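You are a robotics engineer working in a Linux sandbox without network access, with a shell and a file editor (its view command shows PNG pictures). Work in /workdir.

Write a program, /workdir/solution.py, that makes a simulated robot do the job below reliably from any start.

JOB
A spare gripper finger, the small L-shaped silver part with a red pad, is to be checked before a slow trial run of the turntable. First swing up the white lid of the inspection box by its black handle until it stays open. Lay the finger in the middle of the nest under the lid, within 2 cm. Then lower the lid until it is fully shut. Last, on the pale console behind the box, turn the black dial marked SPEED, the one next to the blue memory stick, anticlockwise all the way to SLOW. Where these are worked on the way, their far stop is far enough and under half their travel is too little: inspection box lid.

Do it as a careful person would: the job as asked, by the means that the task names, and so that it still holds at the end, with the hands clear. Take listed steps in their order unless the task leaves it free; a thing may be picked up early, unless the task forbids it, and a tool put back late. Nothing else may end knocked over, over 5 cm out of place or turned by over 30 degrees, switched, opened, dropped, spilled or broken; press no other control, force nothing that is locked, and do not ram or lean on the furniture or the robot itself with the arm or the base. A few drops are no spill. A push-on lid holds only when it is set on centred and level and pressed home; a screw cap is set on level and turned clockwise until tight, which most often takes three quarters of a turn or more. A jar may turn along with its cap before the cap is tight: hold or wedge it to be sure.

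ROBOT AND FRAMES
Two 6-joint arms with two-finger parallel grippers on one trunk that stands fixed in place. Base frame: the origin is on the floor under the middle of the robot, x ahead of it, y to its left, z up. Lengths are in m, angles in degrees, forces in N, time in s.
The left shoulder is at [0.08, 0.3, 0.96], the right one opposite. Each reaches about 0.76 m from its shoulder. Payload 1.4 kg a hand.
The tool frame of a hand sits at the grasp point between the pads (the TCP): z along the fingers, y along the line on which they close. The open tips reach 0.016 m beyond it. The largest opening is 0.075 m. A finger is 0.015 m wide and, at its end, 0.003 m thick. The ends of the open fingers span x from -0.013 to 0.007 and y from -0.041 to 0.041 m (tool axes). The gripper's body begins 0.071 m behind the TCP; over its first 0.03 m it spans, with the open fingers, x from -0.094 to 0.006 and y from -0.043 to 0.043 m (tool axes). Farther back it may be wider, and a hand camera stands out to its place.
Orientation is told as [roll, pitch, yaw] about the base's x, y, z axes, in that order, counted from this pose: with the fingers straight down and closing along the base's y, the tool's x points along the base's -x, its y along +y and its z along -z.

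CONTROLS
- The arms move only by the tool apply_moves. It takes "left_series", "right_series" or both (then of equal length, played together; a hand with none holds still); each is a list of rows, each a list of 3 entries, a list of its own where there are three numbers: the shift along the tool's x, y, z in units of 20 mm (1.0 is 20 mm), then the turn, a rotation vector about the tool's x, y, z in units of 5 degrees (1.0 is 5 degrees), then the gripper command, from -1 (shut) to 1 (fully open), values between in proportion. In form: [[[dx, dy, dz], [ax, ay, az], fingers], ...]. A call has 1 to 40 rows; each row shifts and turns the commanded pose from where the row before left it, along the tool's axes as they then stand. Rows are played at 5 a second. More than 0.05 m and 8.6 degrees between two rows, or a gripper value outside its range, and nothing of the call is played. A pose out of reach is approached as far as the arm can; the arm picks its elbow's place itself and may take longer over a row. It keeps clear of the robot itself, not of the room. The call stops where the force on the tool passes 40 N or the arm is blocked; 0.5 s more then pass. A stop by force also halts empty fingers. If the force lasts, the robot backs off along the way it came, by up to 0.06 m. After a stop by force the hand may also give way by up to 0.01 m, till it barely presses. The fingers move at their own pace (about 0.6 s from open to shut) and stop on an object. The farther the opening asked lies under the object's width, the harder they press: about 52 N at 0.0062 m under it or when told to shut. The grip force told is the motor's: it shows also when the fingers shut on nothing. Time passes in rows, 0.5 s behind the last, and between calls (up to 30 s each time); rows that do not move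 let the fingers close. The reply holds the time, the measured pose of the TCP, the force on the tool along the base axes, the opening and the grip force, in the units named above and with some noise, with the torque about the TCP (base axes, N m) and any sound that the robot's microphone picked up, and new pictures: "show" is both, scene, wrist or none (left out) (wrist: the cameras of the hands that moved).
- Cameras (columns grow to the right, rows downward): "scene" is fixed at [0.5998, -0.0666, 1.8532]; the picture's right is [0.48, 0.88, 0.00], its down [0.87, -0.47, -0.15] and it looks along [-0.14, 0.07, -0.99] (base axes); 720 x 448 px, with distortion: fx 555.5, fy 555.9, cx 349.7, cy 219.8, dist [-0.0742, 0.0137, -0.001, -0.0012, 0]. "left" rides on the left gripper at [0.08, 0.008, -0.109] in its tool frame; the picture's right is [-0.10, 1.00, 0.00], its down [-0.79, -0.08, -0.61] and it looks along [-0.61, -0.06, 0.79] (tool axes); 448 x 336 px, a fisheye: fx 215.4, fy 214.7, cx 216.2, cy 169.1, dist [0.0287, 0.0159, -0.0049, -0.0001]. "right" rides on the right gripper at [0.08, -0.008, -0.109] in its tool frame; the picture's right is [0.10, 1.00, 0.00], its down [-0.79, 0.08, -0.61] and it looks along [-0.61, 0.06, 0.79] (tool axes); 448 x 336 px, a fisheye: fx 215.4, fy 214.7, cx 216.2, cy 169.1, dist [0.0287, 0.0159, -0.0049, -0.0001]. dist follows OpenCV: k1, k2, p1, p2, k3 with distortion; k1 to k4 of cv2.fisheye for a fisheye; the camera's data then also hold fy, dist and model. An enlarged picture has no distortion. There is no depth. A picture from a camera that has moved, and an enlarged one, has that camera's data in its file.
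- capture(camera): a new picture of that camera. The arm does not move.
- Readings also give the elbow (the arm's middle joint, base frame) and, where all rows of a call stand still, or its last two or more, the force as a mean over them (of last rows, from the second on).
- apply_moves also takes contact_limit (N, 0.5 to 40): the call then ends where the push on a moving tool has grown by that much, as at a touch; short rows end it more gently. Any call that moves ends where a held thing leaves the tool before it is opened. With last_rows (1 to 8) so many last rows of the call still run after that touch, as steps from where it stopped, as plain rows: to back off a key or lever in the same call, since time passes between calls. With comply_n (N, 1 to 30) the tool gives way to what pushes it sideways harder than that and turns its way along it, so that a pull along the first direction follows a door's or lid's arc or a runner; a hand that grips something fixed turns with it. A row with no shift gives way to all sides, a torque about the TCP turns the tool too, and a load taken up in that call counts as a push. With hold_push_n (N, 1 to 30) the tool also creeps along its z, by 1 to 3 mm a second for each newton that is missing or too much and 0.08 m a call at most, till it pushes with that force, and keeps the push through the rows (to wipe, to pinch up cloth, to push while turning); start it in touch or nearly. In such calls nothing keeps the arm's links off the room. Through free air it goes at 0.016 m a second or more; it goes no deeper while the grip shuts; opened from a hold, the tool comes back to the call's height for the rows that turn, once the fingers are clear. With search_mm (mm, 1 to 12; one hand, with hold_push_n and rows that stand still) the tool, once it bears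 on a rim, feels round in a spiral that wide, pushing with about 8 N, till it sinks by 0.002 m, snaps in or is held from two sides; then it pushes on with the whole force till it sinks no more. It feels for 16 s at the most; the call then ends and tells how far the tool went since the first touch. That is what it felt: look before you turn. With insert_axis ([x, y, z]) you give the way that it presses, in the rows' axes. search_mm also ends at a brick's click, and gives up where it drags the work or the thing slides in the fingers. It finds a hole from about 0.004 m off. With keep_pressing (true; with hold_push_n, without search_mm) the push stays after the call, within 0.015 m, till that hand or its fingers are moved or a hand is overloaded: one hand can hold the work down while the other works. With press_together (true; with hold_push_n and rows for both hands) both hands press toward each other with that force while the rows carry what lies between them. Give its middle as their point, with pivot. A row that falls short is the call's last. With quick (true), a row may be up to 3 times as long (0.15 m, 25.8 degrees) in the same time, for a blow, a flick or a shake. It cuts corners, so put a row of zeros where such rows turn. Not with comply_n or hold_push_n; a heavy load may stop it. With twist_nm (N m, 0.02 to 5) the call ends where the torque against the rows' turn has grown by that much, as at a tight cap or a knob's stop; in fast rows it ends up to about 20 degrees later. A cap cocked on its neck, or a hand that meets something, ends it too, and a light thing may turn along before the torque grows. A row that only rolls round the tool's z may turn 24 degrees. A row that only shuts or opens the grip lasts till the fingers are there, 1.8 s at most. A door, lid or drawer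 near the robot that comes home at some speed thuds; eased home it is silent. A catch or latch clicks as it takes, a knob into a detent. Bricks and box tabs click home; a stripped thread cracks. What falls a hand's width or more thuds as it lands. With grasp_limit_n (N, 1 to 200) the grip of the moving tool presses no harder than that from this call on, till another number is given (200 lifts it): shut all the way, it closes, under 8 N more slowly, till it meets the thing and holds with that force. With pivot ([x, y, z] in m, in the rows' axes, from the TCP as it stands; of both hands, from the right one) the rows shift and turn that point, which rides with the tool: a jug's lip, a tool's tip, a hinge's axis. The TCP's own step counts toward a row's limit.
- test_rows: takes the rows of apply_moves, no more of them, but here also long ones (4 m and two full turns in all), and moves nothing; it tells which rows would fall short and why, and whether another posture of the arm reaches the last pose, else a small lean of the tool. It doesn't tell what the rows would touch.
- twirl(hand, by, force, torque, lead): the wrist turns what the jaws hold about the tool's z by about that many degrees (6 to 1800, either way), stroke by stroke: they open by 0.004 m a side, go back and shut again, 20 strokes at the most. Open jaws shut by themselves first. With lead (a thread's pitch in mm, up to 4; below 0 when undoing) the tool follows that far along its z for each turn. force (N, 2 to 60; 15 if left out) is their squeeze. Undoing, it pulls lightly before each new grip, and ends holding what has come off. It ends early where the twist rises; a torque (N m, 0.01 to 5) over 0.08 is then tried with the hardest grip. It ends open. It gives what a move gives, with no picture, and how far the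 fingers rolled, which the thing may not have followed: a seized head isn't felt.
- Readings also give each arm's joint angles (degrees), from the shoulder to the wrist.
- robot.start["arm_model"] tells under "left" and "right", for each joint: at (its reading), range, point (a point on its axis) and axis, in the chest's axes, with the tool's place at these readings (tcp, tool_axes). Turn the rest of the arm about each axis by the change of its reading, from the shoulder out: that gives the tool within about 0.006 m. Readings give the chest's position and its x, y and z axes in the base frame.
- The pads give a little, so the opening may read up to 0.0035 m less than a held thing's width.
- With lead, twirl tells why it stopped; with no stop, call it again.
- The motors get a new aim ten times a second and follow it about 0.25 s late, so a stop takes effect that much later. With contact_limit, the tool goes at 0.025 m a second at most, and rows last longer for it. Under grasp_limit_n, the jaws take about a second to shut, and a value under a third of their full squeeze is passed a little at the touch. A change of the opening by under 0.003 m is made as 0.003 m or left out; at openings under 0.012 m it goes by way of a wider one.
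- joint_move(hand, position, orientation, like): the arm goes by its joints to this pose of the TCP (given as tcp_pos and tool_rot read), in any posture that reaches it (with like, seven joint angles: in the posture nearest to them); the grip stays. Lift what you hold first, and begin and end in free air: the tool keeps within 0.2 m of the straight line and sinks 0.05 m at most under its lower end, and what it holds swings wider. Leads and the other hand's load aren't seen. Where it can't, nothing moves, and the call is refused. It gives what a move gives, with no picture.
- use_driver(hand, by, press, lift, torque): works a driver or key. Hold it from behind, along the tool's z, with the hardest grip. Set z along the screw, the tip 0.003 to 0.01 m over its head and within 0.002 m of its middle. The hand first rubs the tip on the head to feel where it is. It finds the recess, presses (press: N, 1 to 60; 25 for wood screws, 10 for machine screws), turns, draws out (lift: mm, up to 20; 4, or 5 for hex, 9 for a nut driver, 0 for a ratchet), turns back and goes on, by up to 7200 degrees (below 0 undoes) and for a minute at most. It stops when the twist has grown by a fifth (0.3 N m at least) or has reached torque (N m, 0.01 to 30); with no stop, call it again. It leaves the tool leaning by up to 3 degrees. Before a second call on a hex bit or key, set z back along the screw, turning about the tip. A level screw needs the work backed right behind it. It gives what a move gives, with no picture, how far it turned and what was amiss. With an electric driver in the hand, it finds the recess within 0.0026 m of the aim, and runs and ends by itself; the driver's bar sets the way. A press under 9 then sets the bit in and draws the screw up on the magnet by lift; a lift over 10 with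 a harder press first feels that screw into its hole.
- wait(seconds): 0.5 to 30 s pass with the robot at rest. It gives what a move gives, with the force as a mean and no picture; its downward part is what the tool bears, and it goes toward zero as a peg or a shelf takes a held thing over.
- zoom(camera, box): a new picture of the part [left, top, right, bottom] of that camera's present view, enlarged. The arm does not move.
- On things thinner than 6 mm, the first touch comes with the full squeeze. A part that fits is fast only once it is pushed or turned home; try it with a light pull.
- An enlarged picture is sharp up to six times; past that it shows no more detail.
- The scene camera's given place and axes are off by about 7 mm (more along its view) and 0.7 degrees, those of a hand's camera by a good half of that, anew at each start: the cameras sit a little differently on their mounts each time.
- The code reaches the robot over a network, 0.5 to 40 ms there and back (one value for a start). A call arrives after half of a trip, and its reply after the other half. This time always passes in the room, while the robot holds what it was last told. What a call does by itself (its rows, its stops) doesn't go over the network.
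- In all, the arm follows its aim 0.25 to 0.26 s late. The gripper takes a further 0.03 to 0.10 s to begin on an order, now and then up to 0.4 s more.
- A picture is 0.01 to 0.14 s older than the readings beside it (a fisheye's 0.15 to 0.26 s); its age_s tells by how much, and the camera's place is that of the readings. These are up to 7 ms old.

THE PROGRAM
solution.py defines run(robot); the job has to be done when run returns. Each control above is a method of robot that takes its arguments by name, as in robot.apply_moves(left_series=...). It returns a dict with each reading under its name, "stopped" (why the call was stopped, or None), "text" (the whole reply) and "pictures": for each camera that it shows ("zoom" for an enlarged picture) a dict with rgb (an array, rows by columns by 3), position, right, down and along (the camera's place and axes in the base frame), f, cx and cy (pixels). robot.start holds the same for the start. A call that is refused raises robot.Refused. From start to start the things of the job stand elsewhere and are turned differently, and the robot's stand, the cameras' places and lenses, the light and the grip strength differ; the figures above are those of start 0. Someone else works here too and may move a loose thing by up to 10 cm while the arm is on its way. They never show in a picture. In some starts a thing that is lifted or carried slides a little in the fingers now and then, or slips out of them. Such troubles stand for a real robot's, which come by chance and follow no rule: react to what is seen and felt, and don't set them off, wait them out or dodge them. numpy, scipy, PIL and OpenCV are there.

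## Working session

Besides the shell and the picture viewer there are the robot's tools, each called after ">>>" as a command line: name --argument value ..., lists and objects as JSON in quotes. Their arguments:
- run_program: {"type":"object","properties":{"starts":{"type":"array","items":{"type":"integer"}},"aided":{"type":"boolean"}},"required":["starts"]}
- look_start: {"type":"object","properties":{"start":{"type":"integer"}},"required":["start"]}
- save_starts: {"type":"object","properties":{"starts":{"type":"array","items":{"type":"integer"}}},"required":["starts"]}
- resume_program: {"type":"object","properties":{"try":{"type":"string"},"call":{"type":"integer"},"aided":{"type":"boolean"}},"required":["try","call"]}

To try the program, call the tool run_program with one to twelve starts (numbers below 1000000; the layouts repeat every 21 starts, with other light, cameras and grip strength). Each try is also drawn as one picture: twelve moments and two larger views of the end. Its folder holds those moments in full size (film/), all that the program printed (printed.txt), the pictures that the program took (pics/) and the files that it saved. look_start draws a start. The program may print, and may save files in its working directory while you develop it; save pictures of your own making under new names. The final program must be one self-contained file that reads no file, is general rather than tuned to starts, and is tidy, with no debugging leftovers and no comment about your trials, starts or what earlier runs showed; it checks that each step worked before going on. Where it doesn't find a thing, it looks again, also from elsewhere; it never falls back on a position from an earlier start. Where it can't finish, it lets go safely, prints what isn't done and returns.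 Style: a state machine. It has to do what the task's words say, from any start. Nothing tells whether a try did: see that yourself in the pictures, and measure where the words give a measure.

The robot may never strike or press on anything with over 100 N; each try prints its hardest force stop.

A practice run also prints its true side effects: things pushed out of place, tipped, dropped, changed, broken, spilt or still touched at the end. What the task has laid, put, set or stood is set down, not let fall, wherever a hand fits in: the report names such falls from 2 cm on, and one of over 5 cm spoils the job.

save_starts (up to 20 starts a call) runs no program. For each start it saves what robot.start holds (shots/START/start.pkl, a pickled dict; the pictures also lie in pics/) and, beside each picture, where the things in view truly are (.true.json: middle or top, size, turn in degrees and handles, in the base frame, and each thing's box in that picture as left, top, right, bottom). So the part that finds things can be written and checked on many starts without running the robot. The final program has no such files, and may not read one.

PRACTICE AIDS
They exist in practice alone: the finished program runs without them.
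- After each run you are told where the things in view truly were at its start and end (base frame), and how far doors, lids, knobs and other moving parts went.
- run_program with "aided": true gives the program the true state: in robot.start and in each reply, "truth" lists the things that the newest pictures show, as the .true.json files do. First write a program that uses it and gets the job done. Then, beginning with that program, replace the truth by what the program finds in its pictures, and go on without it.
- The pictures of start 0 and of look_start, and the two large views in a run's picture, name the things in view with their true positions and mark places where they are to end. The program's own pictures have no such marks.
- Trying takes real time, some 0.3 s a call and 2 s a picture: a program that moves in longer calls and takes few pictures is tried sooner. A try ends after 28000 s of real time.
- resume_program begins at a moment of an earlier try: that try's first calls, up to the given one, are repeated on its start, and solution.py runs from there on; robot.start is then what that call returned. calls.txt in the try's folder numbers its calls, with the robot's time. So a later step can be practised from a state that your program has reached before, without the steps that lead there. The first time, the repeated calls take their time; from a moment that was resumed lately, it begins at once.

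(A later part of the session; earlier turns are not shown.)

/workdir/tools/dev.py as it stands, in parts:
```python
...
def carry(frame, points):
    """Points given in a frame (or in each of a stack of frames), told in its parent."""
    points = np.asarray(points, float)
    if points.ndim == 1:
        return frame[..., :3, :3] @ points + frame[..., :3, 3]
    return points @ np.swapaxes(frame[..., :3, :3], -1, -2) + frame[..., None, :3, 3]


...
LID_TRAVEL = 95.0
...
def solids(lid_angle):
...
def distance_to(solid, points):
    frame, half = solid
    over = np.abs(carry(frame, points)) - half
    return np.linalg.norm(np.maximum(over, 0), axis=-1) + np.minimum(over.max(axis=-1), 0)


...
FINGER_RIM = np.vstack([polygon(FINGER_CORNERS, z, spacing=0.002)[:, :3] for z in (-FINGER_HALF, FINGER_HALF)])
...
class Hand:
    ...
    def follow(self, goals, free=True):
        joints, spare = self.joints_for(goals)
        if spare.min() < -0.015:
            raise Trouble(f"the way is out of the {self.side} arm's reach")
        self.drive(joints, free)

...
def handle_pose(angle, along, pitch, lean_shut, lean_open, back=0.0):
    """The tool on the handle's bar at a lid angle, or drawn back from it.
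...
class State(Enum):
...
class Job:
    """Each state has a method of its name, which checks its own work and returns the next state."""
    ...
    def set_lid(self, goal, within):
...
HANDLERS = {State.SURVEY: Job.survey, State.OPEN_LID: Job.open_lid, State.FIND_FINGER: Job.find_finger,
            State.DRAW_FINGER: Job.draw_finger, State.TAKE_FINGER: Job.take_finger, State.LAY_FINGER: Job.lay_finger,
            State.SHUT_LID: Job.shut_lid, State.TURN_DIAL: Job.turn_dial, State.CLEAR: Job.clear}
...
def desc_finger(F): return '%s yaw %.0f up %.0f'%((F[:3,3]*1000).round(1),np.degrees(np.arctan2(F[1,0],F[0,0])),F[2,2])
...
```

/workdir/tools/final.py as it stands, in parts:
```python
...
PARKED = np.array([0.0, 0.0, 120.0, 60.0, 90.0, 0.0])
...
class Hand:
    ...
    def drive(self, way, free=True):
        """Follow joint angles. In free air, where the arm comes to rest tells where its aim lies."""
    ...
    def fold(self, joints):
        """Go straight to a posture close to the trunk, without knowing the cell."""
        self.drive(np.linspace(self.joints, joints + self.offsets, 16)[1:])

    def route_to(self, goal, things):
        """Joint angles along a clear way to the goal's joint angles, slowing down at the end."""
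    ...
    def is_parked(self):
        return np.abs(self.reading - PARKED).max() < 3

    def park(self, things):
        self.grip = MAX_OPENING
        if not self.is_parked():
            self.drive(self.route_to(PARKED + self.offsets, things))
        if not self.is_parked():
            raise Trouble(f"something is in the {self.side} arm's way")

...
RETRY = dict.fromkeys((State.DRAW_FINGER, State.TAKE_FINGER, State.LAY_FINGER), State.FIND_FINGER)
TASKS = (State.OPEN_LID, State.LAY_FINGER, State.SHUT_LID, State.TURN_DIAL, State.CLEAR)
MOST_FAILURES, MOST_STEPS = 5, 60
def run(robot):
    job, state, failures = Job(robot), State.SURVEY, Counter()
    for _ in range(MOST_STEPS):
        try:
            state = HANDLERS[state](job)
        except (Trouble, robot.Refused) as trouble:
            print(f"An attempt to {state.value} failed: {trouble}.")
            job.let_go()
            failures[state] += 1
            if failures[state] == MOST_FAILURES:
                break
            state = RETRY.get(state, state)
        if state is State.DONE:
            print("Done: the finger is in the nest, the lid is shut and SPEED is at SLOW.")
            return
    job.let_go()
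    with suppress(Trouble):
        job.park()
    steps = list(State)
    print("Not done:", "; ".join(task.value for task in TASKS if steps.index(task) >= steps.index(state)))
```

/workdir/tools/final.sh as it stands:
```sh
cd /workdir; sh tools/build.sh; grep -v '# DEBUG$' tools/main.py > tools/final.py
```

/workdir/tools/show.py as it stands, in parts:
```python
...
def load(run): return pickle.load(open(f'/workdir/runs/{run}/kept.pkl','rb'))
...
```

>>> run_program --starts '[604,608,544]' --aided true

```text
start 604: the program ran to its end; ended at 117 s after 52 calls; force stops 0; side effects: inspection box lid is still touched; picture: runs/040_start604/film.png
truly, at the start (base frame, m): inspection box lid middle [0.64, 0.116, 0.874], turned to -0.0 degrees (shut 0.0, open 95.0); gripper finger middle [0.642, 0.271, 0.808], turned -90.0 degrees; speed dial middle [0.632, -0.206, 0.872], turned to 50.0 degrees (shut 0.0, open 100.0); check button middle [0.59, 0.203, 0.831], slid to -0.0 (shut 0.0, open 0.003); memory stick middle [0.57, -0.206, 0.89], turned -180.0 degrees; save button middle [0.578, -0.095, 0.863], slid to -0.0 (shut 0.0, open 0.003); reset button middle [0.63, -0.095, 0.863], slid to -0.0 (shut 0.0, open 0.003); socket screw middle [0.772, 0.195, 0.805], turned 68.0 degrees; direction dial middle [0.714, -0.206, 0.872], turned to 0.0 degrees (shut 0.0, open 90.0); socket screw middle [0.778, 0.128, 0.805], turned -112.0 degrees; home button middle [0.682, -0.095, 0.863], slid to -0.0 (shut 0.0, open 0.003)
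truly, at the end (base frame, m): inspection box lid middle [0.64, 0.116, 0.874], turned to -0.0 degrees (shut 0.0, open 95.0); gripper finger middle [0.642, 0.271, 0.808], turned -90.0 degrees; speed dial middle [0.632, -0.206, 0.872], turned to 50.0 degrees (shut 0.0, open 100.0); check button middle [0.59, 0.203, 0.831], slid to -0.0 (shut 0.0, open 0.003); socket screw middle [0.772, 0.195, 0.805], turned 68.0 degrees; socket screw middle [0.778, 0.128, 0.805], turned -112.0 degrees; reset button middle [0.63, -0.095, 0.863], slid to -0.0 (shut 0.0, open 0.003); save button middle [0.578, -0.095, 0.863], slid to -0.0 (shut 0.0, open 0.003); home button middle [0.682, -0.095, 0.863], slid to -0.0 (shut 0.0, open 0.003); start button middle [0.734, -0.095, 0.863], slid to -0.0 (shut 0.0, open 0.003); iron plate middle [0.88, 0.17, 0.816], turned 176.0 degrees; iron plate middle [0.865, 0.035, 0.816], turned -178.0 degrees; memory stick middle [0.57, -0.206, 0.89], turned -180.0 degrees; direction dial middle [0.714, -0.206, 0.872], turned to 0.0 degrees (shut 0.0, open 90.0); emergency stop knob middle [0.914, -0.094, 0.891], slid to 0.0 (shut 0.0, open 0.008); mode dial middle [0.791, -0.206, 0.872], turned to 0.0 degrees (shut 0.0, open 90.0)
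truly, parts that move: inspection box lid turns from 0 (shut) to 95 (open) degrees: -0 at the start, -0 to 95 on the way, -0 at the end; speed dial turns from 0 (shut) to 100 (open) degrees: 50 at the start, 50 to 50 on the way, 50 at the end; check button slides from 0 (shut) to 3 (open) mm: -0 at the start, -0 to -0 on the way, -0 at the end; save button slides from 0 (shut) to 3 (open) mm: -0 at the start, -0 to -0 on the way, -0 at the end; reset button slides from 0 (shut) to 3 (open) mm: -0 at the start, -0 to -0 on the way, -0 at the end; direction dial turns from 0 (shut) to 90 (open) degrees: 0 at the start, 0 to 0 on the way, 0 at the end; home button slides from 0 (shut) to 3 (open) mm: -0 at the start, -0 to -0 on the way, -0 at the end; start button slides from 0 (shut) to 3 (open) mm: -0 at the start, -0 to -0 on the way, -0 at the end
cmd 32.0 hand 31.8 true [{'now': 33.0}] aim-tool [0. 3. 6.] [4.3, -2.9, -2.3] 
cmd 15.0 hand 14.1 true [{'now': 15.4}] aim-tool [0. 2. 7.] [4.3, -3.2, -2.9] 
cmd 8.0 hand 6.4 true [{'now': 7.9}] aim-tool [-1.  1. -7.] [1.5, -1.9, 2.0] 
cmd 6.0 hand 4.9 true [{'now': 6.6}] aim-tool [-0.  2. -8.] [0.0, -1.4, 1.8] 
cmd 4.0 hand 2.4 true [{'now': 3.8}] aim-tool [-1.  2. -7.] [3.3, -2.4, -0.8] 
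cmd 3.0 hand 1.6 true [{'now': 3.1}] aim-tool [-0.  2. -7.] [0.8, -1.3, 1.8] 
cmd 2.0 hand 0.8 true [{'now': 2.4}] aim-tool [-1.  2. -7.] [-0.6, -0.9, 2.1] 
cmd 1.0 hand -0.4 true [{'now': 1.1}] aim-tool [-1.  2. -7.] [1.3, -1.9, 1.0] 
cmd 0.0 hand -1.4 true [{'now': 0.2}] aim-tool [-1.  2. -7.] [1.4, -1.7, 2.1] 
cmd -1.0 hand -1.6 true [{'now': -0.0}] aim-tool [-1.  3. -8.] [2.0, -3.0, 0.7] 
cmd -2.0 hand -1.8 true [{'now': -0.0}] aim-tool [ -1.   4. -10.] [0.5, -2.6, 1.7]

start 608: the program ran to its end; ended at 117 s after 52 calls; force stops 0; side effects: inspection box lid is still touched; picture: runs/040_start608/film.png
truly, at the start (base frame, m): inspection box lid middle [0.59, 0.016, 0.874], turned to -0.0 degrees (shut 0.0, open 95.0); gripper finger middle [0.744, 0.193, 0.808], turned -90.0 degrees; speed dial middle [0.582, -0.306, 0.872], turned to 50.0 degrees (shut 0.0, open 100.0); memory stick middle [0.52, -0.306, 0.89], turned -180.0 degrees; save button middle [0.528, -0.195, 0.863], slid to -0.0 (shut 0.0, open 0.003); check button middle [0.54, 0.103, 0.831], slid to -0.0 (shut 0.0, open 0.003); reset button middle [0.58, -0.195, 0.863], slid to -0.0 (shut 0.0, open 0.003); home button middle [0.632, -0.195, 0.863], slid to -0.0 (shut 0.0, open 0.003); direction dial middle [0.664, -0.306, 0.872], turned to 0.0 degrees (shut 0.0, open 90.0); socket screw middle [0.722, 0.095, 0.805], turned 68.0 degrees; start button middle [0.684, -0.195, 0.863], slid to -0.0 (shut 0.0, open 0.003); mode dial middle [0.741, -0.306, 0.872], turned to 0.0 degrees (shut 0.0, open 90.0); socket screw middle [0.728, 0.028, 0.805], turned -112.0 degrees
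truly, at the end (base frame, m): inspection box lid middle [0.59, 0.016, 0.874], turned to -0.0 degrees (shut 0.0, open 95.0); gripper finger middle [0.744, 0.193, 0.808], turned -90.0 degrees; speed dial middle [0.582, -0.306, 0.872], turned to 50.0 degrees (shut 0.0, open 100.0); check button middle [0.54, 0.103, 0.831], slid to -0.0 (shut 0.0, open 0.003); socket screw middle [0.728, 0.028, 0.805], turned -112.0 degrees; socket screw middle [0.722, 0.095, 0.805], turned 68.0 degrees; iron plate middle [0.83, 0.07, 0.816], turned 176.0 degrees; reset button middle [0.58, -0.195, 0.863], slid to -0.0 (shut 0.0, open 0.003); home button middle [0.632, -0.195, 0.863], slid to -0.0 (shut 0.0, open 0.003); save button middle [0.528, -0.195, 0.863], slid to -0.0 (shut 0.0, open 0.003); iron plate middle [0.815, -0.065, 0.816], turned -178.0 degrees; start button middle [0.684, -0.195, 0.863], slid to -0.0 (shut 0.0, open 0.003); emergency stop knob middle [0.864, -0.194, 0.891], slid to 0.0 (shut 0.0, open 0.008); direction dial middle [0.664, -0.306, 0.872], turned to 0.0 degrees (shut 0.0, open 90.0); memory stick middle [0.52, -0.306, 0.89], turned -180.0 degrees; dust cap middle [0.935, -0.085, 0.813], turned -180.0 degrees
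truly, parts that move: inspection box lid turns from 0 (shut) to 95 (open) degrees: -0 at the start, -0 to 95 on the way, -0 at the end; speed dial turns from 0 (shut) to 100 (open) degrees: 50 at the start, 50 to 50 on the way, 50 at the end; save button slides from 0 (shut) to 3 (open) mm: -0 at the start, -0 to -0 on the way, -0 at the end; check button slides from 0 (shut) to 3 (open) mm: -0 at the start, -0 to -0 on the way, -0 at the end; reset button slides from 0 (shut) to 3 (open) mm: -0 at the start, -0 to -0 on the way, -0 at the end; home button slides from 0 (shut) to 3 (open) mm: -0 at the start, -0 to -0 on the way, -0 at the end; direction dial turns from 0 (shut) to 90 (open) degrees: 0 at the start, 0 to 0 on the way, 0 at the end; start button slides from 0 (shut) to 3 (open) mm: -0 at the start, -0 to -0 on the way, -0 at the end
cmd 32.0 hand 32.4 true [{'now': 34.1}] aim-tool [ -1.   3. -10.] [-6.2, -4.0, 0.2] 
cmd 15.0 hand 15.7 true [{'now': 16.9}] aim-tool [ -1.   3. -11.] [-6.1, -5.0, 1.0] 
cmd 8.0 hand 8.4 true [{'now': 9.2}] aim-tool [ -1.   2. -11.] [-6.1, -4.8, 0.6] 
cmd 6.0 hand 6.1 true [{'now': 7.0}] aim-tool [ -1.   1. -11.] [-5.6, -4.9, 0.1] 
cmd 4.0 hand 4.4 true [{'now': 5.3}] aim-tool [ -0.   1. -11.] [-5.7, -5.3, -0.4] 
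cmd 3.0 hand 3.1 true [{'now': 3.7}] aim-tool [ -1.   1. -11.] [-2.1, -2.3, 1.2] 
cmd 2.0 hand 2.0 true [{'now': 2.7}] aim-tool [ -1.   1. -10.] [-6.2, -5.6, 0.3] 
cmd 1.0 hand 1.0 true [{'now': 1.5}] aim-tool [ -1.   1. -10.] [-6.4, -5.2, 1.5] 
cmd 0.0 hand -0.1 true [{'now': 0.4}] aim-tool [ -1.   1. -10.] [-6.1, -4.4, 0.6] 
cmd -1.0 hand -0.7 true [{'now': -0.0}] aim-tool [ -1.   1. -11.] [-8.6, -7.5, 2.0] 
cmd -2.0 hand -0.8 true [{'now': -0.0}] aim-tool [ -0.   2. -13.] [-8.5, -7.7, 1.1]

start 544: the program ran to its end; ended at 109 s after 50 calls; force stops 0; side effects: inspection box lid is still touched; picture: runs/040_start544/film.png
truly, at the start (base frame, m): inspection box lid middle [0.64, 0.116, 0.874], turned to -0.0 degrees (shut 0.0, open 95.0); gripper finger middle [0.686, 0.327, 0.808], turned -90.0 degrees; speed dial middle [0.632, -0.206, 0.872], turned to 50.0 degrees (shut 0.0, open 100.0); check button middle [0.59, 0.203, 0.831], slid to -0.0 (shut 0.0, open 0.003); memory stick middle [0.57, -0.206, 0.89], turned -180.0 degrees; save button middle [0.578, -0.095, 0.863], slid to -0.0 (shut 0.0, open 0.003); reset button middle [0.63, -0.095, 0.863], slid to -0.0 (shut 0.0, open 0.003); socket screw middle [0.772, 0.195, 0.805], turned 68.0 degrees; direction dial middle [0.714, -0.206, 0.872], turned to 0.0 degrees (shut 0.0, open 90.0); socket screw middle [0.778, 0.128, 0.805], turned -112.0 degrees; home button middle [0.682, -0.095, 0.863], slid to -0.0 (shut 0.0, open 0.003)
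truly, at the end (base frame, m): inspection box lid middle [0.64, 0.116, 0.874], turned to -0.0 degrees (shut 0.0, open 95.0); gripper finger middle [0.686, 0.327, 0.808], turned -90.0 degrees; speed dial middle [0.632, -0.206, 0.872], turned to 50.0 degrees (shut 0.0, open 100.0); check button middle [0.59, 0.203, 0.831], slid to -0.0 (shut 0.0, open 0.003); socket screw middle [0.778, 0.128, 0.805], turned -112.0 degrees; socket screw middle [0.772, 0.195, 0.805], turned 68.0 degrees; reset button middle [0.63, -0.095, 0.863], slid to -0.0 (shut 0.0, open 0.003); save button middle [0.578, -0.095, 0.863], slid to -0.0 (shut 0.0, open 0.003); home button middle [0.682, -0.095, 0.863], slid to -0.0 (shut 0.0, open 0.003); iron plate middle [0.88, 0.17, 0.816], turned 176.0 degrees; start button middle [0.734, -0.095, 0.863], slid to -0.0 (shut 0.0, open 0.003); iron plate middle [0.865, 0.035, 0.816], turned -178.0 degrees; memory stick middle [0.57, -0.206, 0.89], turned -180.0 degrees; direction dial middle [0.714, -0.206, 0.872], turned to 0.0 degrees (shut 0.0, open 90.0); emergency stop knob middle [0.914, -0.094, 0.891], slid to 0.0 (shut 0.0, open 0.008); dust cap middle [0.985, 0.015, 0.813], turned -180.0 degrees
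truly, parts that move: inspection box lid turns from 0 (shut) to 95 (open) degrees: -0 at the start, -0 to 94.2 on the way, -0 at the end; speed dial turns from 0 (shut) to 100 (open) degrees: 50 at the start, 50 to 50 on the way, 50 at the end; check button slides from 0 (shut) to 3 (open) mm: -0 at the start, -0 to -0 on the way, -0 at the end; save button slides from 0 (shut) to 3 (open) mm: -0 at the start, -0 to -0 on the way, -0 at the end; reset button slides from 0 (shut) to 3 (open) mm: -0 at the start, -0 to -0 on the way, -0 at the end; direction dial turns from 0 (shut) to 90 (open) degrees: 0 at the start, 0 to 0 on the way, 0 at the end; home button slides from 0 (shut) to 3 (open) mm: -0 at the start, -0 to -0 on the way, -0 at the end; start button slides from 0 (shut) to 3 (open) mm: -0 at the start, -0 to -0 on the way, -0 at the end
cmd 32.0 hand 32.1 true [{'now': 32.9}] aim-tool [-1.  4.  5.] [4.7, -3.4, -2.0] 
cmd 15.0 hand 15.2 true [{'now': 15.8}] aim-tool [-1.  4.  5.] [2.2, -2.1, -1.8] 
cmd 8.0 hand 7.5 true [{'now': 8.5}] aim-tool [-2.  3. -9.] [-2.8, 0.2, 3.4] 
cmd 6.0 hand 5.0 true [{'now': 6.0}] aim-tool [-2.  2. -8.] [-0.1, -1.0, 2.4] 
cmd 4.0 hand 3.4 true [{'now': 4.4}] aim-tool [-2.  3. -9.] [0.1, -0.1, 2.3] 
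cmd 3.0 hand 2.1 true [{'now': 3.2}] aim-tool [-2.  2. -8.] [-1.0, 0.0, 1.8] 
cmd 2.0 hand 1.3 true [{'now': 2.4}] aim-tool [-2.  3. -8.] [-1.3, -1.6, 2.3] 
cmd 1.0 hand 0.3 true [{'now': 1.3}] aim-tool [-2.  3. -9.] [-0.5, -0.3, 2.4] 
cmd 0.0 hand -1.1 true [{'now': -0.0}] aim-tool [-2.  2. -8.] [-0.7, -1.2, 2.8] THUD
cmd -1.0 hand -1.1 true [{'now': -0.0}] aim-tool [ -2.   4. -10.] [1.2, -2.1, 2.4] 
cmd -2.0 hand -1.2 true [{'now': -0.0}] aim-tool [ -2.   5. -11.] [-1.2, -1.7, 1.9]
```

```bash
cd /workdir && cat > tools/exp_thud.py <<'EOF'

HEARD=[0]
_odd=odd
def odd(h,r,aims,last):
    HEARD[0]+= 'thud' in r['text']
_lead=Job.lead_lid
def lead_lid(self, hand, hold, goal):
    _lead(self, hand, hold, goal)
    if goal > 45: return
    print('first', HEARD[0])
    out={}
    for k in range(7):
        for rate in (1.0, 0.5, 0.25, 0.1):
            hand.follow(handle_pose(np.linspace(0,14+k*0.3,8)[:, None], *hold), free=False)
            HEARD[0]=0
            leg=np.r_[12,10,8,6,5,4,np.arange(3+0.1*k,-2.1,-rate)]
            hand.follow(handle_pose(leg[:, None], *hold), free=False)
            out.setdefault(rate,[]).append(HEARD[0])
    print(out)
    raise SystemExit
Job.lead_lid = lead_lid
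def open_lid(self):
    self.set_lid(LID_TRAVEL, 9.0)
    return State.SHUT_LID
HANDLERS[State.OPEN_LID] = open_lid
_run2 = run
def run(robot):
    try: _run2(robot)
    except SystemExit: pass
EOF
cat tools/dev.py tools/exp_thud.py > solution.py; grep -n "odd(" tools/dev.py
```

```text
866:            odd(self, reply, aims, first + 40 >= len(rows))  # DEBUG
1652:def odd(h,r,aims,last):
```

>>> run_program --starts '[608,544]' --aided true

```text
start 608: the program ran to its end; ended at 373 s after 97 calls; force stops 0; side effects: inspection box lid is still touched; picture: runs/041_start608/film.png
truly, at the start (base frame, m): inspection box lid middle [0.59, 0.016, 0.874], turned to -0.0 degrees (shut 0.0, open 95.0); gripper finger middle [0.744, 0.193, 0.808], turned -90.0 degrees; speed dial middle [0.582, -0.306, 0.872], turned to 50.0 degrees (shut 0.0, open 100.0); memory stick middle [0.52, -0.306, 0.89], turned -180.0 degrees; save button middle [0.528, -0.195, 0.863], slid to -0.0 (shut 0.0, open 0.003); check button middle [0.54, 0.103, 0.831], slid to -0.0 (shut 0.0, open 0.003); reset button middle [0.58, -0.195, 0.863], slid to -0.0 (shut 0.0, open 0.003); home button middle [0.632, -0.195, 0.863], slid to -0.0 (shut 0.0, open 0.003); direction dial middle [0.664, -0.306, 0.872], turned to 0.0 degrees (shut 0.0, open 90.0); socket screw middle [0.722, 0.095, 0.805], turned 68.0 degrees; start button middle [0.684, -0.195, 0.863], slid to -0.0 (shut 0.0, open 0.003); mode dial middle [0.741, -0.306, 0.872], turned to 0.0 degrees (shut 0.0, open 90.0); socket screw middle [0.728, 0.028, 0.805], turned -112.0 degrees
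truly, at the end (base frame, m): inspection box lid middle [0.59, 0.016, 0.874], turned to -0.0 degrees (shut 0.0, open 95.0); gripper finger middle [0.744, 0.193, 0.808], turned -90.0 degrees; speed dial middle [0.582, -0.306, 0.872], turned to 50.0 degrees (shut 0.0, open 100.0); check button middle [0.54, 0.103, 0.831], slid to -0.0 (shut 0.0, open 0.003); socket screw middle [0.722, 0.095, 0.805], turned 68.0 degrees; socket screw middle [0.728, 0.028, 0.805], turned -112.0 degrees; iron plate middle [0.83, 0.07, 0.816], turned 176.0 degrees; reset button middle [0.58, -0.195, 0.863], slid to -0.0 (shut 0.0, open 0.003); home button middle [0.632, -0.195, 0.863], slid to -0.0 (shut 0.0, open 0.003); save button middle [0.528, -0.195, 0.863], slid to -0.0 (shut 0.0, open 0.003); iron plate middle [0.815, -0.065, 0.816], turned -178.0 degrees; start button middle [0.684, -0.195, 0.863], slid to -0.0 (shut 0.0, open 0.003); emergency stop knob middle [0.864, -0.194, 0.891], slid to 0.0 (shut 0.0, open 0.008); direction dial middle [0.664, -0.306, 0.872], turned to 0.0 degrees (shut 0.0, open 90.0); memory stick middle [0.52, -0.306, 0.89], turned -180.0 degrees; dust cap middle [0.935, -0.085, 0.813], turned -180.0 degrees
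truly, parts that move: inspection box lid turns from 0 (shut) to 95 (open) degrees: -0 at the start, -0 to 95 on the way, -0 at the end; speed dial turns from 0 (shut) to 100 (open) degrees: 50 at the start, 50 to 50 on the way, 50 at the end; save button slides from 0 (shut) to 3 (open) mm: -0 at the start, -0 to -0 on the way, -0 at the end; check button slides from 0 (shut) to 3 (open) mm: -0 at the start, -0 to -0 on the way, -0 at the end; reset button slides from 0 (shut) to 3 (open) mm: -0 at the start, -0 to -0 on the way, -0 at the end; home button slides from 0 (shut) to 3 (open) mm: -0 at the start, -0 to -0 on the way, -0 at the end; direction dial turns from 0 (shut) to 90 (open) degrees: 0 at the start, 0 to 0 on the way, 0 at the end; start button slides from 0 (shut) to 3 (open) mm: -0 at the start, -0 to -0 on the way, -0 at the end
first 1
{1.0: [0, 0, 1, 0, 1, 1, 1], 0.5: [0, 1, 1, 0, 1, 1, 0], 0.25: [0, 0, 0, 1, 0, 0, 0], 0.1: [1, 0, 0, 1, 0, 0, 0]}

start 544: the program ran to its end; ended at 411 s after 117 calls; force stops 0; side effects: none; picture: runs/041_start544/film.png
truly, at the start (base frame, m): inspection box lid middle [0.64, 0.116, 0.874], turned to -0.0 degrees (shut 0.0, open 95.0); gripper finger middle [0.686, 0.327, 0.808], turned -90.0 degrees; speed dial middle [0.632, -0.206, 0.872], turned to 50.0 degrees (shut 0.0, open 100.0); check button middle [0.59, 0.203, 0.831], slid to -0.0 (shut 0.0, open 0.003); memory stick middle [0.57, -0.206, 0.89], turned -180.0 degrees; save button middle [0.578, -0.095, 0.863], slid to -0.0 (shut 0.0, open 0.003); reset button middle [0.63, -0.095, 0.863], slid to -0.0 (shut 0.0, open 0.003); socket screw middle [0.772, 0.195, 0.805], turned 68.0 degrees; direction dial middle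 [0.714, -0.206, 0.872], turned to 0.0 degrees (shut 0.0, open 90.0); socket screw middle [0.778, 0.128, 0.805], turned -112.0 degrees; home button middle [0.682, -0.095, 0.863], slid to -0.0 (shut 0.0, open 0.003)
truly, at the end (base frame, m): inspection box lid middle [0.64, 0.116, 0.874], turned to -0.0 degrees (shut 0.0, open 95.0); gripper finger middle [0.686, 0.327, 0.808], turned -90.0 degrees; speed dial middle [0.632, -0.206, 0.872], turned to -0.0 degrees (shut 0.0, open 100.0); memory stick middle [0.57, -0.206, 0.89], turned -180.0 degrees; check button middle [0.59, 0.203, 0.831], slid to -0.0 (shut 0.0, open 0.003); save button middle [0.578, -0.095, 0.863], slid to -0.0 (shut 0.0, open 0.003); reset button middle [0.63, -0.095, 0.863], slid to -0.0 (shut 0.0, open 0.003); direction dial middle [0.714, -0.206, 0.872], turned to 0.0 degrees (shut 0.0, open 90.0)
truly, parts that move: inspection box lid turns from 0 (shut) to 95 (open) degrees: -0 at the start, -0 to 95 on the way, -0 at the end; speed dial turns from 0 (shut) to 100 (open) degrees: 50 at the start, -0 to 50 on the way, -0 at the end; check button slides from 0 (shut) to 3 (open) mm: -0 at the start, -0 to -0 on the way, -0 at the end; save button slides from 0 (shut) to 3 (open) mm: -0 at the start, -0 to -0 on the way, -0 at the end; reset button slides from 0 (shut) to 3 (open) mm: -0 at the start, -0 to -0 on the way, -0 at the end; direction dial turns from 0 (shut) to 90 (open) degrees: 0 at the start, 0 to 0 on the way, 0 at the end; home button slides from 0 (shut) to 3 (open) mm: -0 at the start, -0 to -0 on the way, -0 at the end; start button slides from 0 (shut) to 3 (open) mm: -0 at the start, -0 to -0 on the way, -0 at the end
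first 0
An attempt to shut the lid failed: the left arm stopped short (stopped in row 9 (left hand): the held thing left the tool; the commanded pose is now the measured one).
Done: the finger is in the nest, the lid is shut and SPEED is at SLOW.
```

```bash
cd /workdir && cat > tools/exp_blind.py <<'EOF'

_run3 = run
def run(robot):
    global search_finger, fit_dial
    c = robot.start['pictures']['scene']['rgb']
    mode = MODES[int(round(robot.start['pictures']['scene']['f'] * 1000)) % 1]
    if 'finger' in mode:
        search_finger = lambda view, camera, places: (None, 0.0)
    if 'scene' in mode:
        Job.cell_in_scene = lambda self: False
    _run3(robot)
EOF
(cat tools/final.py; echo "MODES=['finger']"; cat tools/exp_blind.py) > solution.py
```

```text
(no output)
```

>>> run_program --starts '[562]' --aided true

```text
start 562: the program ran to its end; ended at 328 s after 241 calls; force stops 0; side effects: none; picture: runs/042_start562/film.png
truly, at the start (base frame, m): inspection box lid middle [0.64, 0.116, 0.874], turned to -0.0 degrees (shut 0.0, open 95.0); gripper finger middle [0.642, 0.271, 0.808], turned -90.0 degrees; speed dial middle [0.632, -0.206, 0.872], turned to 50.0 degrees (shut 0.0, open 100.0); check button middle [0.59, 0.203, 0.831], slid to -0.0 (shut 0.0, open 0.003); memory stick middle [0.57, -0.206, 0.89], turned -180.0 degrees; save button middle [0.578, -0.095, 0.863], slid to -0.0 (shut 0.0, open 0.003); reset button middle [0.63, -0.095, 0.863], slid to -0.0 (shut 0.0, open 0.003); socket screw middle [0.772, 0.195, 0.805], turned 68.0 degrees; direction dial middle [0.714, -0.206, 0.872], turned to 0.0 degrees (shut 0.0, open 90.0); socket screw middle [0.778, 0.128, 0.805], turned -112.0 degrees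; home button middle [0.682, -0.095, 0.863], slid to -0.0 (shut 0.0, open 0.003)
truly, at the end (base frame, m): inspection box lid middle [0.64, 0.007, 0.901], turned to 95.0 degrees (shut 0.0, open 95.0); gripper finger middle [0.642, 0.271, 0.808], turned -90.0 degrees; inspection box nest top [0.64, 0.113, 0.824], turned -180.0 degrees; speed dial middle [0.632, -0.206, 0.872], turned to 50.0 degrees (shut 0.0, open 100.0); memory stick middle [0.57, -0.206, 0.89], turned -180.0 degrees; check button middle [0.59, 0.203, 0.831], slid to -0.0 (shut 0.0, open 0.003); save button middle [0.578, -0.095, 0.863], slid to -0.0 (shut 0.0, open 0.003); reset button middle [0.63, -0.095, 0.863], slid to -0.0 (shut 0.0, open 0.003)
truly, parts that move: inspection box lid turns from 0 (shut) to 95 (open) degrees: -0 at the start, -0 to 95 on the way, 95 at the end; speed dial turns from 0 (shut) to 100 (open) degrees: 50 at the start, 50 to 50 on the way, 50 at the end; check button slides from 0 (shut) to 3 (open) mm: -0 at the start, -0 to -0 on the way, -0 at the end; save button slides from 0 (shut) to 3 (open) mm: -0 at the start, -0 to -0 on the way, -0 at the end; reset button slides from 0 (shut) to 3 (open) mm: -0 at the start, -0 to -0 on the way, -0 at the end; direction dial turns from 0 (shut) to 90 (open) degrees: 0 at the start, 0 to 0 on the way, 0 at the end; home button slides from 0 (shut) to 3 (open) mm: -0 at the start, -0 to -0 on the way, -0 at the end; start button slides from 0 (shut) to 3 (open) mm: -0 at the start, -0 to -0 on the way, -0 at the end
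An attempt to find the spare finger failed: it is nowhere in view.
An attempt to find the spare finger failed: it is nowhere in view.
An attempt to find the spare finger failed: it is nowhere in view.
An attempt to find the spare finger failed: it is nowhere in view.
An attempt to find the spare finger failed: it is nowhere in view.
Not done: lay the finger in the nest; shut the lid; turn the SPEED dial to SLOW; take the hands clear
```

```bash
cd /workdir && python3 - <<'EOF'
p='src/h_job.py';s=open(p).read()
s=s.replace("TASKS = (State.OPEN_LID, State.LAY_FINGER, State.SHUT_LID, State.TURN_DIAL, State.CLEAR)","TASKS = (State.OPEN_LID, State.LAY_FINGER, State.SHUT_LID, State.TURN_DIAL)")
old='''    print("Not done:", "; ".join(task.value for task in TASKS if steps.index(task) >= steps.index(state)))
'''
new='''    undone = [task for task in TASKS if steps.index(task) >= steps.index(state)]
    if not all(hand.is_parked() for hand in job.hands):
        undone.append(State.CLEAR)
    print("Not done:", "; ".join(task.value for task in undone) or "nothing")
'''
assert old in s
open(p,'w').write(s.replace(old,new))
p='src/f_hand.py';s=open(p).read()
old='''        if not self.is_parked():
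            self.drive(self.route_to(PARKED + self.offsets, things))
'''
new='''        if self.cell is None:
            self.fold(PARKED)
        elif not self.is_parked():
            self.drive(self.route_to(PARKED + self.offsets, things))
'''
assert old in s
open(p,'w').write(s.replace(old,new))
EOF
sh tools/final.sh && python3 tools/lint.py | tail -2; (cat tools/final.py; echo "MODES=['scene']"; cat tools/exp_blind.py) > solution.py; tail -32 tools/final.py
```

```text
unused attrs set()
undefined set() 1595
HANDLERS = {State.SURVEY: Job.survey, State.OPEN_LID: Job.open_lid, State.FIND_FINGER: Job.find_finger,
            State.DRAW_FINGER: Job.draw_finger, State.TAKE_FINGER: Job.take_finger, State.LAY_FINGER: Job.lay_finger,
            State.SHUT_LID: Job.shut_lid, State.TURN_DIAL: Job.turn_dial, State.CLEAR: Job.clear}
# A state that fails is tried again; one that handles the finger first has to find it anew.
RETRY = dict.fromkeys((State.DRAW_FINGER, State.TAKE_FINGER, State.LAY_FINGER), State.FIND_FINGER)
TASKS = (State.OPEN_LID, State.LAY_FINGER, State.SHUT_LID, State.TURN_DIAL)
MOST_FAILURES, MOST_STEPS = 5, 60


def run(robot):
    job, state, failures = Job(robot), State.SURVEY, Counter()
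    for _ in range(MOST_STEPS):
        try:
            state = HANDLERS[state](job)
        except (Trouble, robot.Refused) as trouble:
            print(f"An attempt to {state.value} failed: {trouble}.")
            job.let_go()
            failures[state] += 1
            if failures[state] == MOST_FAILURES:
                break
            state = RETRY.get(state, state)
        if state is State.DONE:
            print("Done: the finger is in the nest, the lid is shut and SPEED is at SLOW.")
            return
    job.let_go()
    with suppress(Trouble):
        job.park()
    steps = list(State)
    undone = [task for task in TASKS if steps.index(task) >= steps.index(state)]
    if not all(hand.is_parked() for hand in job.hands):
        undone.append(State.CLEAR)
    print("Not done:", "; ".join(task.value for task in undone) or "nothing")
```

>>> run_program --starts '[562,608]' --aided true

```text
start 562: the program ran to its end; ended at 310 s after 112 calls; force stops 0; side effects: none; picture: runs/043_start562/film.png
truly, at the start (base frame, m): inspection box lid middle [0.64, 0.116, 0.874], turned to -0.0 degrees (shut 0.0, open 95.0); gripper finger middle [0.642, 0.271, 0.808], turned -90.0 degrees; speed dial middle [0.632, -0.206, 0.872], turned to 50.0 degrees (shut 0.0, open 100.0); check button middle [0.59, 0.203, 0.831], slid to -0.0 (shut 0.0, open 0.003); memory stick middle [0.57, -0.206, 0.89], turned -180.0 degrees; save button middle [0.578, -0.095, 0.863], slid to -0.0 (shut 0.0, open 0.003); reset button middle [0.63, -0.095, 0.863], slid to -0.0 (shut 0.0, open 0.003); socket screw middle [0.772, 0.195, 0.805], turned 68.0 degrees; direction dial middle [0.714, -0.206, 0.872], turned to 0.0 degrees (shut 0.0,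 open 90.0); socket screw middle [0.778, 0.128, 0.805], turned -112.0 degrees; home button middle [0.682, -0.095, 0.863], slid to -0.0 (shut 0.0, open 0.003)
truly, at the end (base frame, m): inspection box lid middle [0.64, 0.116, 0.874], turned to -0.0 degrees (shut 0.0, open 95.0); speed dial middle [0.632, -0.206, 0.872], turned to -0.0 degrees (shut 0.0, open 100.0); memory stick middle [0.57, -0.206, 0.89], turned -180.0 degrees; check button middle [0.59, 0.203, 0.831], slid to -0.0 (shut 0.0, open 0.003); save button middle [0.578, -0.095, 0.863], slid to -0.0 (shut 0.0, open 0.003); reset button middle [0.63, -0.095, 0.863], slid to -0.0 (shut 0.0, open 0.003); direction dial middle [0.714, -0.206, 0.872], turned to 0.0 degrees (shut 0.0, open 90.0)
truly, parts that move: inspection box lid turns from 0 (shut) to 95 (open) degrees: -0 at the start, -0 to 95 on the way, -0 at the end; speed dial turns from 0 (shut) to 100 (open) degrees: 50 at the start, -0 to 50 on the way, -0 at the end; check button slides from 0 (shut) to 3 (open) mm: -0 at the start, -0 to -0 on the way, -0 at the end; save button slides from 0 (shut) to 3 (open) mm: -0 at the start, -0 to -0 on the way, -0 at the end; reset button slides from 0 (shut) to 3 (open) mm: -0 at the start, -0 to -0 on the way, -0 at the end; direction dial turns from 0 (shut) to 90 (open) degrees: 0 at the start, 0 to 0 on the way, 0 at the end; home button slides from 0 (shut) to 3 (open) mm: -0 at the start, -0 to -0 on the way, -0 at the end; start button slides from 0 (shut) to 3 (open) mm: -0 at the start, -0 to -0 on the way, -0 at the end
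An attempt to turn the SPEED dial to SLOW failed: something is in the right arm's way.
Done: the finger is in the nest, the lid is shut and SPEED is at SLOW.

start 608: the program ran to its end; ended at 521 s after 185 calls; force stops 0; side effects: none; picture: runs/043_start608/film.png
truly, at the start (base frame, m): inspection box lid middle [0.59, 0.016, 0.874], turned to -0.0 degrees (shut 0.0, open 95.0); gripper finger middle [0.744, 0.193, 0.808], turned -90.0 degrees; speed dial middle [0.582, -0.306, 0.872], turned to 50.0 degrees (shut 0.0, open 100.0); memory stick middle [0.52, -0.306, 0.89], turned -180.0 degrees; save button middle [0.528, -0.195, 0.863], slid to -0.0 (shut 0.0, open 0.003); check button middle [0.54, 0.103, 0.831], slid to -0.0 (shut 0.0, open 0.003); reset button middle [0.58, -0.195, 0.863], slid to -0.0 (shut 0.0, open 0.003); home button middle [0.632, -0.195, 0.863], slid to -0.0 (shut 0.0, open 0.003); direction dial middle [0.664, -0.306, 0.872], turned to 0.0 degrees (shut 0.0, open 90.0); socket screw middle [0.722, 0.095, 0.805], turned 68.0 degrees; start button middle [0.684, -0.195, 0.863], slid to -0.0 (shut 0.0, open 0.003); mode dial middle [0.741, -0.306, 0.872], turned to 0.0 degrees (shut 0.0, open 90.0); socket screw middle [0.728, 0.028, 0.805], turned -112.0 degrees
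truly, at the end (base frame, m): inspection box lid middle [0.59, 0.016, 0.874], turned to -0.0 degrees (shut 0.0, open 95.0); gripper finger middle [0.594, 0.017, 0.832], turned -161.0 degrees; inspection box nest top [0.59, 0.013, 0.824], turned -180.0 degrees; speed dial middle [0.582, -0.306, 0.872], turned to -0.0 degrees (shut 0.0, open 100.0); memory stick middle [0.52, -0.306, 0.89], turned -180.0 degrees; save button middle [0.528, -0.195, 0.863], slid to -0.0 (shut 0.0, open 0.003); reset button middle [0.58, -0.195, 0.863], slid to -0.0 (shut 0.0, open 0.003); check button middle [0.54, 0.103, 0.831], slid to -0.0 (shut 0.0, open 0.003); home button middle [0.632, -0.195, 0.863], slid to -0.0 (shut 0.0, open 0.003); direction dial middle [0.664, -0.306, 0.872], turned to 0.0 degrees (shut 0.0, open 90.0); start button middle [0.684, -0.195, 0.863], slid to -0.0 (shut 0.0, open 0.003)
truly, parts that move: inspection box lid turns from 0 (shut) to 95 (open) degrees: -0 at the start, -0 to 95 on the way, -0 at the end; speed dial turns from 0 (shut) to 100 (open) degrees: 50 at the start, -0 to 50 on the way, -0 at the end; save button slides from 0 (shut) to 3 (open) mm: -0 at the start, -0 to -0 on the way, -0 at the end; check button slides from 0 (shut) to 3 (open) mm: -0 at the start, -0 to -0 on the way, -0 at the end; reset button slides from 0 (shut) to 3 (open) mm: -0 at the start, -0 to -0 on the way, -0 at the end; home button slides from 0 (shut) to 3 (open) mm: -0 at the start, -0 to -0 on the way, -0 at the end; direction dial turns from 0 (shut) to 90 (open) degrees: 0 at the start, 0 to 0 on the way, 0 at the end; start button slides from 0 (shut) to 3 (open) mm: -0 at the start, -0 to -0 on the way, -0 at the end
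An attempt to pick up the finger failed: it is out of reach.
An attempt to pick up the finger failed: it is out of reach.
An attempt to pick up the finger failed: the finger is no longer where it was.
An attempt to pick up the finger failed: the finger is no longer where it was.
Done: the finger is in the nest, the lid is shut and SPEED is at SLOW.
```

```bash
cd /workdir && (cat tools/dev.py; echo "MODES=['scene']"; cat tools/exp_blind.py) > solution.py
```

```text
(no output)
```

>>> run_program --starts '[608]' --aided true

```text
start 608: the program ran to its end; ended at 304 s after 117 calls; force stops 0; side effects: none; picture: runs/044_start608/film.png
truly, at the start (base frame, m): inspection box lid middle [0.59, 0.016, 0.874], turned to -0.0 degrees (shut 0.0, open 95.0); gripper finger middle [0.744, 0.193, 0.808], turned -90.0 degrees; speed dial middle [0.582, -0.306, 0.872], turned to 50.0 degrees (shut 0.0, open 100.0); memory stick middle [0.52, -0.306, 0.89], turned -180.0 degrees; save button middle [0.528, -0.195, 0.863], slid to -0.0 (shut 0.0, open 0.003); check button middle [0.54, 0.103, 0.831], slid to -0.0 (shut 0.0, open 0.003); reset button middle [0.58, -0.195, 0.863], slid to -0.0 (shut 0.0, open 0.003); home button middle [0.632, -0.195, 0.863], slid to -0.0 (shut 0.0, open 0.003); direction dial middle [0.664, -0.306, 0.872], turned to 0.0 degrees (shut 0.0, open 90.0); socket screw middle [0.722, 0.095, 0.805], turned 68.0 degrees; start button middle [0.684, -0.195, 0.863], slid to -0.0 (shut 0.0, open 0.003); mode dial middle [0.741, -0.306, 0.872], turned to 0.0 degrees (shut 0.0, open 90.0); socket screw middle [0.728, 0.028, 0.805], turned -112.0 degrees
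truly, at the end (base frame, m): inspection box lid middle [0.59, 0.016, 0.874], turned to -0.0 degrees (shut 0.0, open 95.0); gripper finger middle [0.587, 0.014, 0.832], turned -159.0 degrees; inspection box nest top [0.59, 0.013, 0.824], turned -180.0 degrees; speed dial middle [0.582, -0.306, 0.872], turned to -0.0 degrees (shut 0.0, open 100.0); memory stick middle [0.52, -0.306, 0.89], turned -180.0 degrees; save button middle [0.528, -0.195, 0.863], slid to -0.0 (shut 0.0, open 0.003); reset button middle [0.58, -0.195, 0.863], slid to -0.0 (shut 0.0, open 0.003); check button middle [0.54, 0.103, 0.831], slid to -0.0 (shut 0.0, open 0.003); home button middle [0.632, -0.195, 0.863], slid to -0.0 (shut 0.0, open 0.003); direction dial middle [0.664, -0.306, 0.872], turned to 0.0 degrees (shut 0.0, open 90.0); start button middle [0.684, -0.195, 0.863], slid to -0.0 (shut 0.0, open 0.003)
truly, parts that move: inspection box lid turns from 0 (shut) to 95 (open) degrees: -0 at the start, -0 to 95 on the way, -0 at the end; speed dial turns from 0 (shut) to 100 (open) degrees: 50 at the start, -0 to 50 on the way, -0 at the end; save button slides from 0 (shut) to 3 (open) mm: -0 at the start, -0 to -0 on the way, -0 at the end; check button slides from 0 (shut) to 3 (open) mm: -0 at the start, -0 to -0 on the way, -0 at the end; reset button slides from 0 (shut) to 3 (open) mm: -0 at the start, -0 to -0 on the way, -0 at the end; home button slides from 0 (shut) to 3 (open) mm: -0 at the start, -0 to -0 on the way, -0 at the end; direction dial turns from 0 (shut) to 90 (open) degrees: 0 at the start, 0 to 0 on the way, 0 at the end; start button slides from 0 (shut) to 3 (open) mm: -0 at the start, -0 to -0 on the way, -0 at the end
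Done: the finger is in the nest, the lid is shut and SPEED is at SLOW.
```

```bash
cd /workdir && grep -E "^[A-Z]|tile|close|plan" runs/044_start608/log.txt | cut -c1-150 | sed -n 1,50p; ls runs/043_start608/pics | grep png | tr '\n' ' '
```

```text
SURVEY 0.0 0.0
OPEN_LID 22.6 9.4
  plan right 1.5949154203780282 [  0.01  65.     0.   -75.  ]
FIND_FINGER 22.6 76.4
   tile [0.04 0.22 0.8 ] share 0.00 None
   tile [-0.04  0.14  0.8 ] share 0.34 [ 61.3 104.6 847.7] yaw -94 up -1
   tile [0.   0.34 0.8 ] share 0.00 None
   tile [0.16 0.06 0.8 ] share 0.00 None
   tile [0.   0.06 0.8 ] share 0.36 [155.9 176.9 807.1] yaw 0 up 1
TAKE_FINGER 110.0 83.7
  plan left inf None
DRAW_FINGER 110.0 83.7
  plan left 1.7566777904786925 [(array([0.15 , 0.169, 0.821]), array([ 0.81,  0.  , -0.59])), (array([0.058, 0.207, 0.821]), array([ 0.81,  0.  , -0.5
   close share 0.34 [154.7 178.1 808.4] yaw 1 up 1
FIND_FINGER 134.4 83.7
   tile [0.06 0.22 0.8 ] share 0.00 None
   tile [-0.06  0.24  0.8 ] share 0.00 None
   tile [0.18 0.3  0.8 ] share 0.00 None
   tile [0.   0.06 0.8 ] share 0.00 None
   tile [0.   0.18 0.8 ] share 0.38 [ 80.4 209.9 808.2] yaw -3 up 1
TAKE_FINGER 156.8 83.7
  plan left 2.691559145055575 (0.03, 0.052, 'hd -3 pitch 46', 'hd -70 pitch 46')
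   close share 0.40 [ 77.2 209.  808. ] yaw -4 up 1
LAY_FINGER 172.5 83.7
FIND_FINGER 185.7 83.7
   tile [0.  0.  0.8] share 0.39 [ -3.9  -1.7 832.4] yaw -69 up 1
SHUT_LID 196.9 83.7
  plan right 1.5949154203780367 [  0.01  65.   -10.   -75.  ]
THUD 244.7
TURN_DIAL 206.4 255.9
  plan right 0.4563400009936986 [41.47695121 25.         25.          9.          0.        ]
CLEAR 206.4 295.4
000_left.png 000_right.png 000_scene.png 004_scene.png 007_left.png 013_right.png 017_right.png 037_right.png 043_left.png 044_zoom.png 045_zoom.png 046_zoom.png 054_left.png 055_zoom.png 057_zoom.png 058_zoom.png 061_left.png 062_zoom.png 064_zoom.png 065_zoom.png 068_left.png 069_zoom.png 071_zoom.png 072_zoom.png 076_left.png 077_zoom.png 079_zoom.png 080_zoom.png 088_left.png 089_zoom.png 090_zoom.png 094_left.png 095_zoom.png 099_left.png 100_zoom.png 112_left.png 113_zoom.png 114_zoom.png 115_zoom.png 119_left.png 120_zoom.png 124_left.png 125_zoom.png 132_left.png 133_zoom.png 134_zoom.png 135_zoom.png 139_left.png 140_zoom.png 144_left.png 145_zoom.png 151_left.png 152_zoom.png 156_left.png 157_zoom.png 164_left.png 175_left.png 176_zoom.png 181_right.png 184_right.png 199_right.png 202_right.png 203_zoom.png 206_right.png 218_right.png 219_zoom.png 
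```

View /workdir/runs/043_start608/film.png

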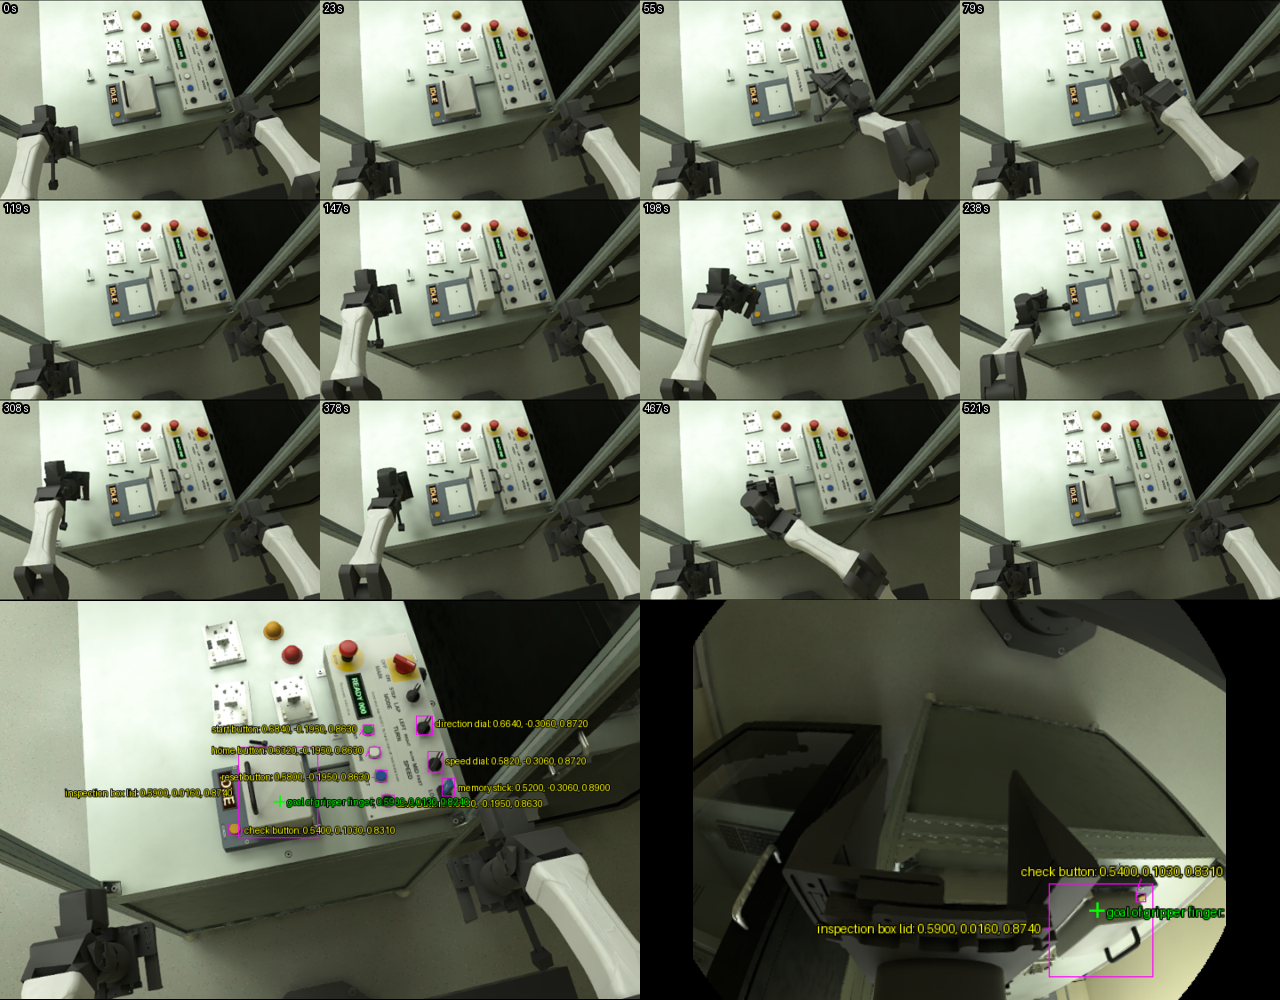

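```bash
cd /workdir && export OMP_NUM_THREADS=1 OPENBLAS_NUM_THREADS=1 && cat > tools/w1.py <<'EOF'
import sys,glob,pickle
sys.path.insert(0,'tools')
from dev import *
th=solids(95.0)
def gap(F): 
    rim=carry(F,FINGER_RIM); return min(distance_to(s,rim).min() for s in th.values())
rows=[]
for f in sorted(glob.glob('runs/0[234]*/kept.pkl')):
    try: K=pickle.load(open(f,'rb'))
    except Exception as e: continue
    for k in K:
        if k[0]=='tile' and k[3] is not None and k[4]>0.24:
            F=k[3]; tilt=np.degrees(np.arccos(np.abs(F[2,:3]).max()))
            rows.append((f.split('/')[1],k[4],gap(F)*1000,tilt,desc_finger(F)))
g=np.array([r[2] for r in rows]);print(len(rows),np.percentile(g,[0,5,50,95,100]).round(1))
for r in rows:
    if abs(r[2])>2 or r[3]>5: print('%s share %.2f gap %.1f tilt %.0f %s'%r)
EOF
timeout 500 python3 tools/w1.py
```

```text
189 [-23.4  -0.8  -0.3   0.1   4.9]
027_start416 share 0.34 gap -22.3 tilt 43 [187.6 -97.7 801.7] yaw 114 up -1
027_start416 share 0.45 gap -23.4 tilt 28 [294.  -85.9 796. ] yaw 18 up 1
027_start416 share 0.28 gap -0.5 tilt 17 [-12.6   4.2 854.4] yaw 148 up -0
044_start608 share 0.34 gap 4.9 tilt 28 [ 61.3 104.6 847.7] yaw -94 up -1
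```

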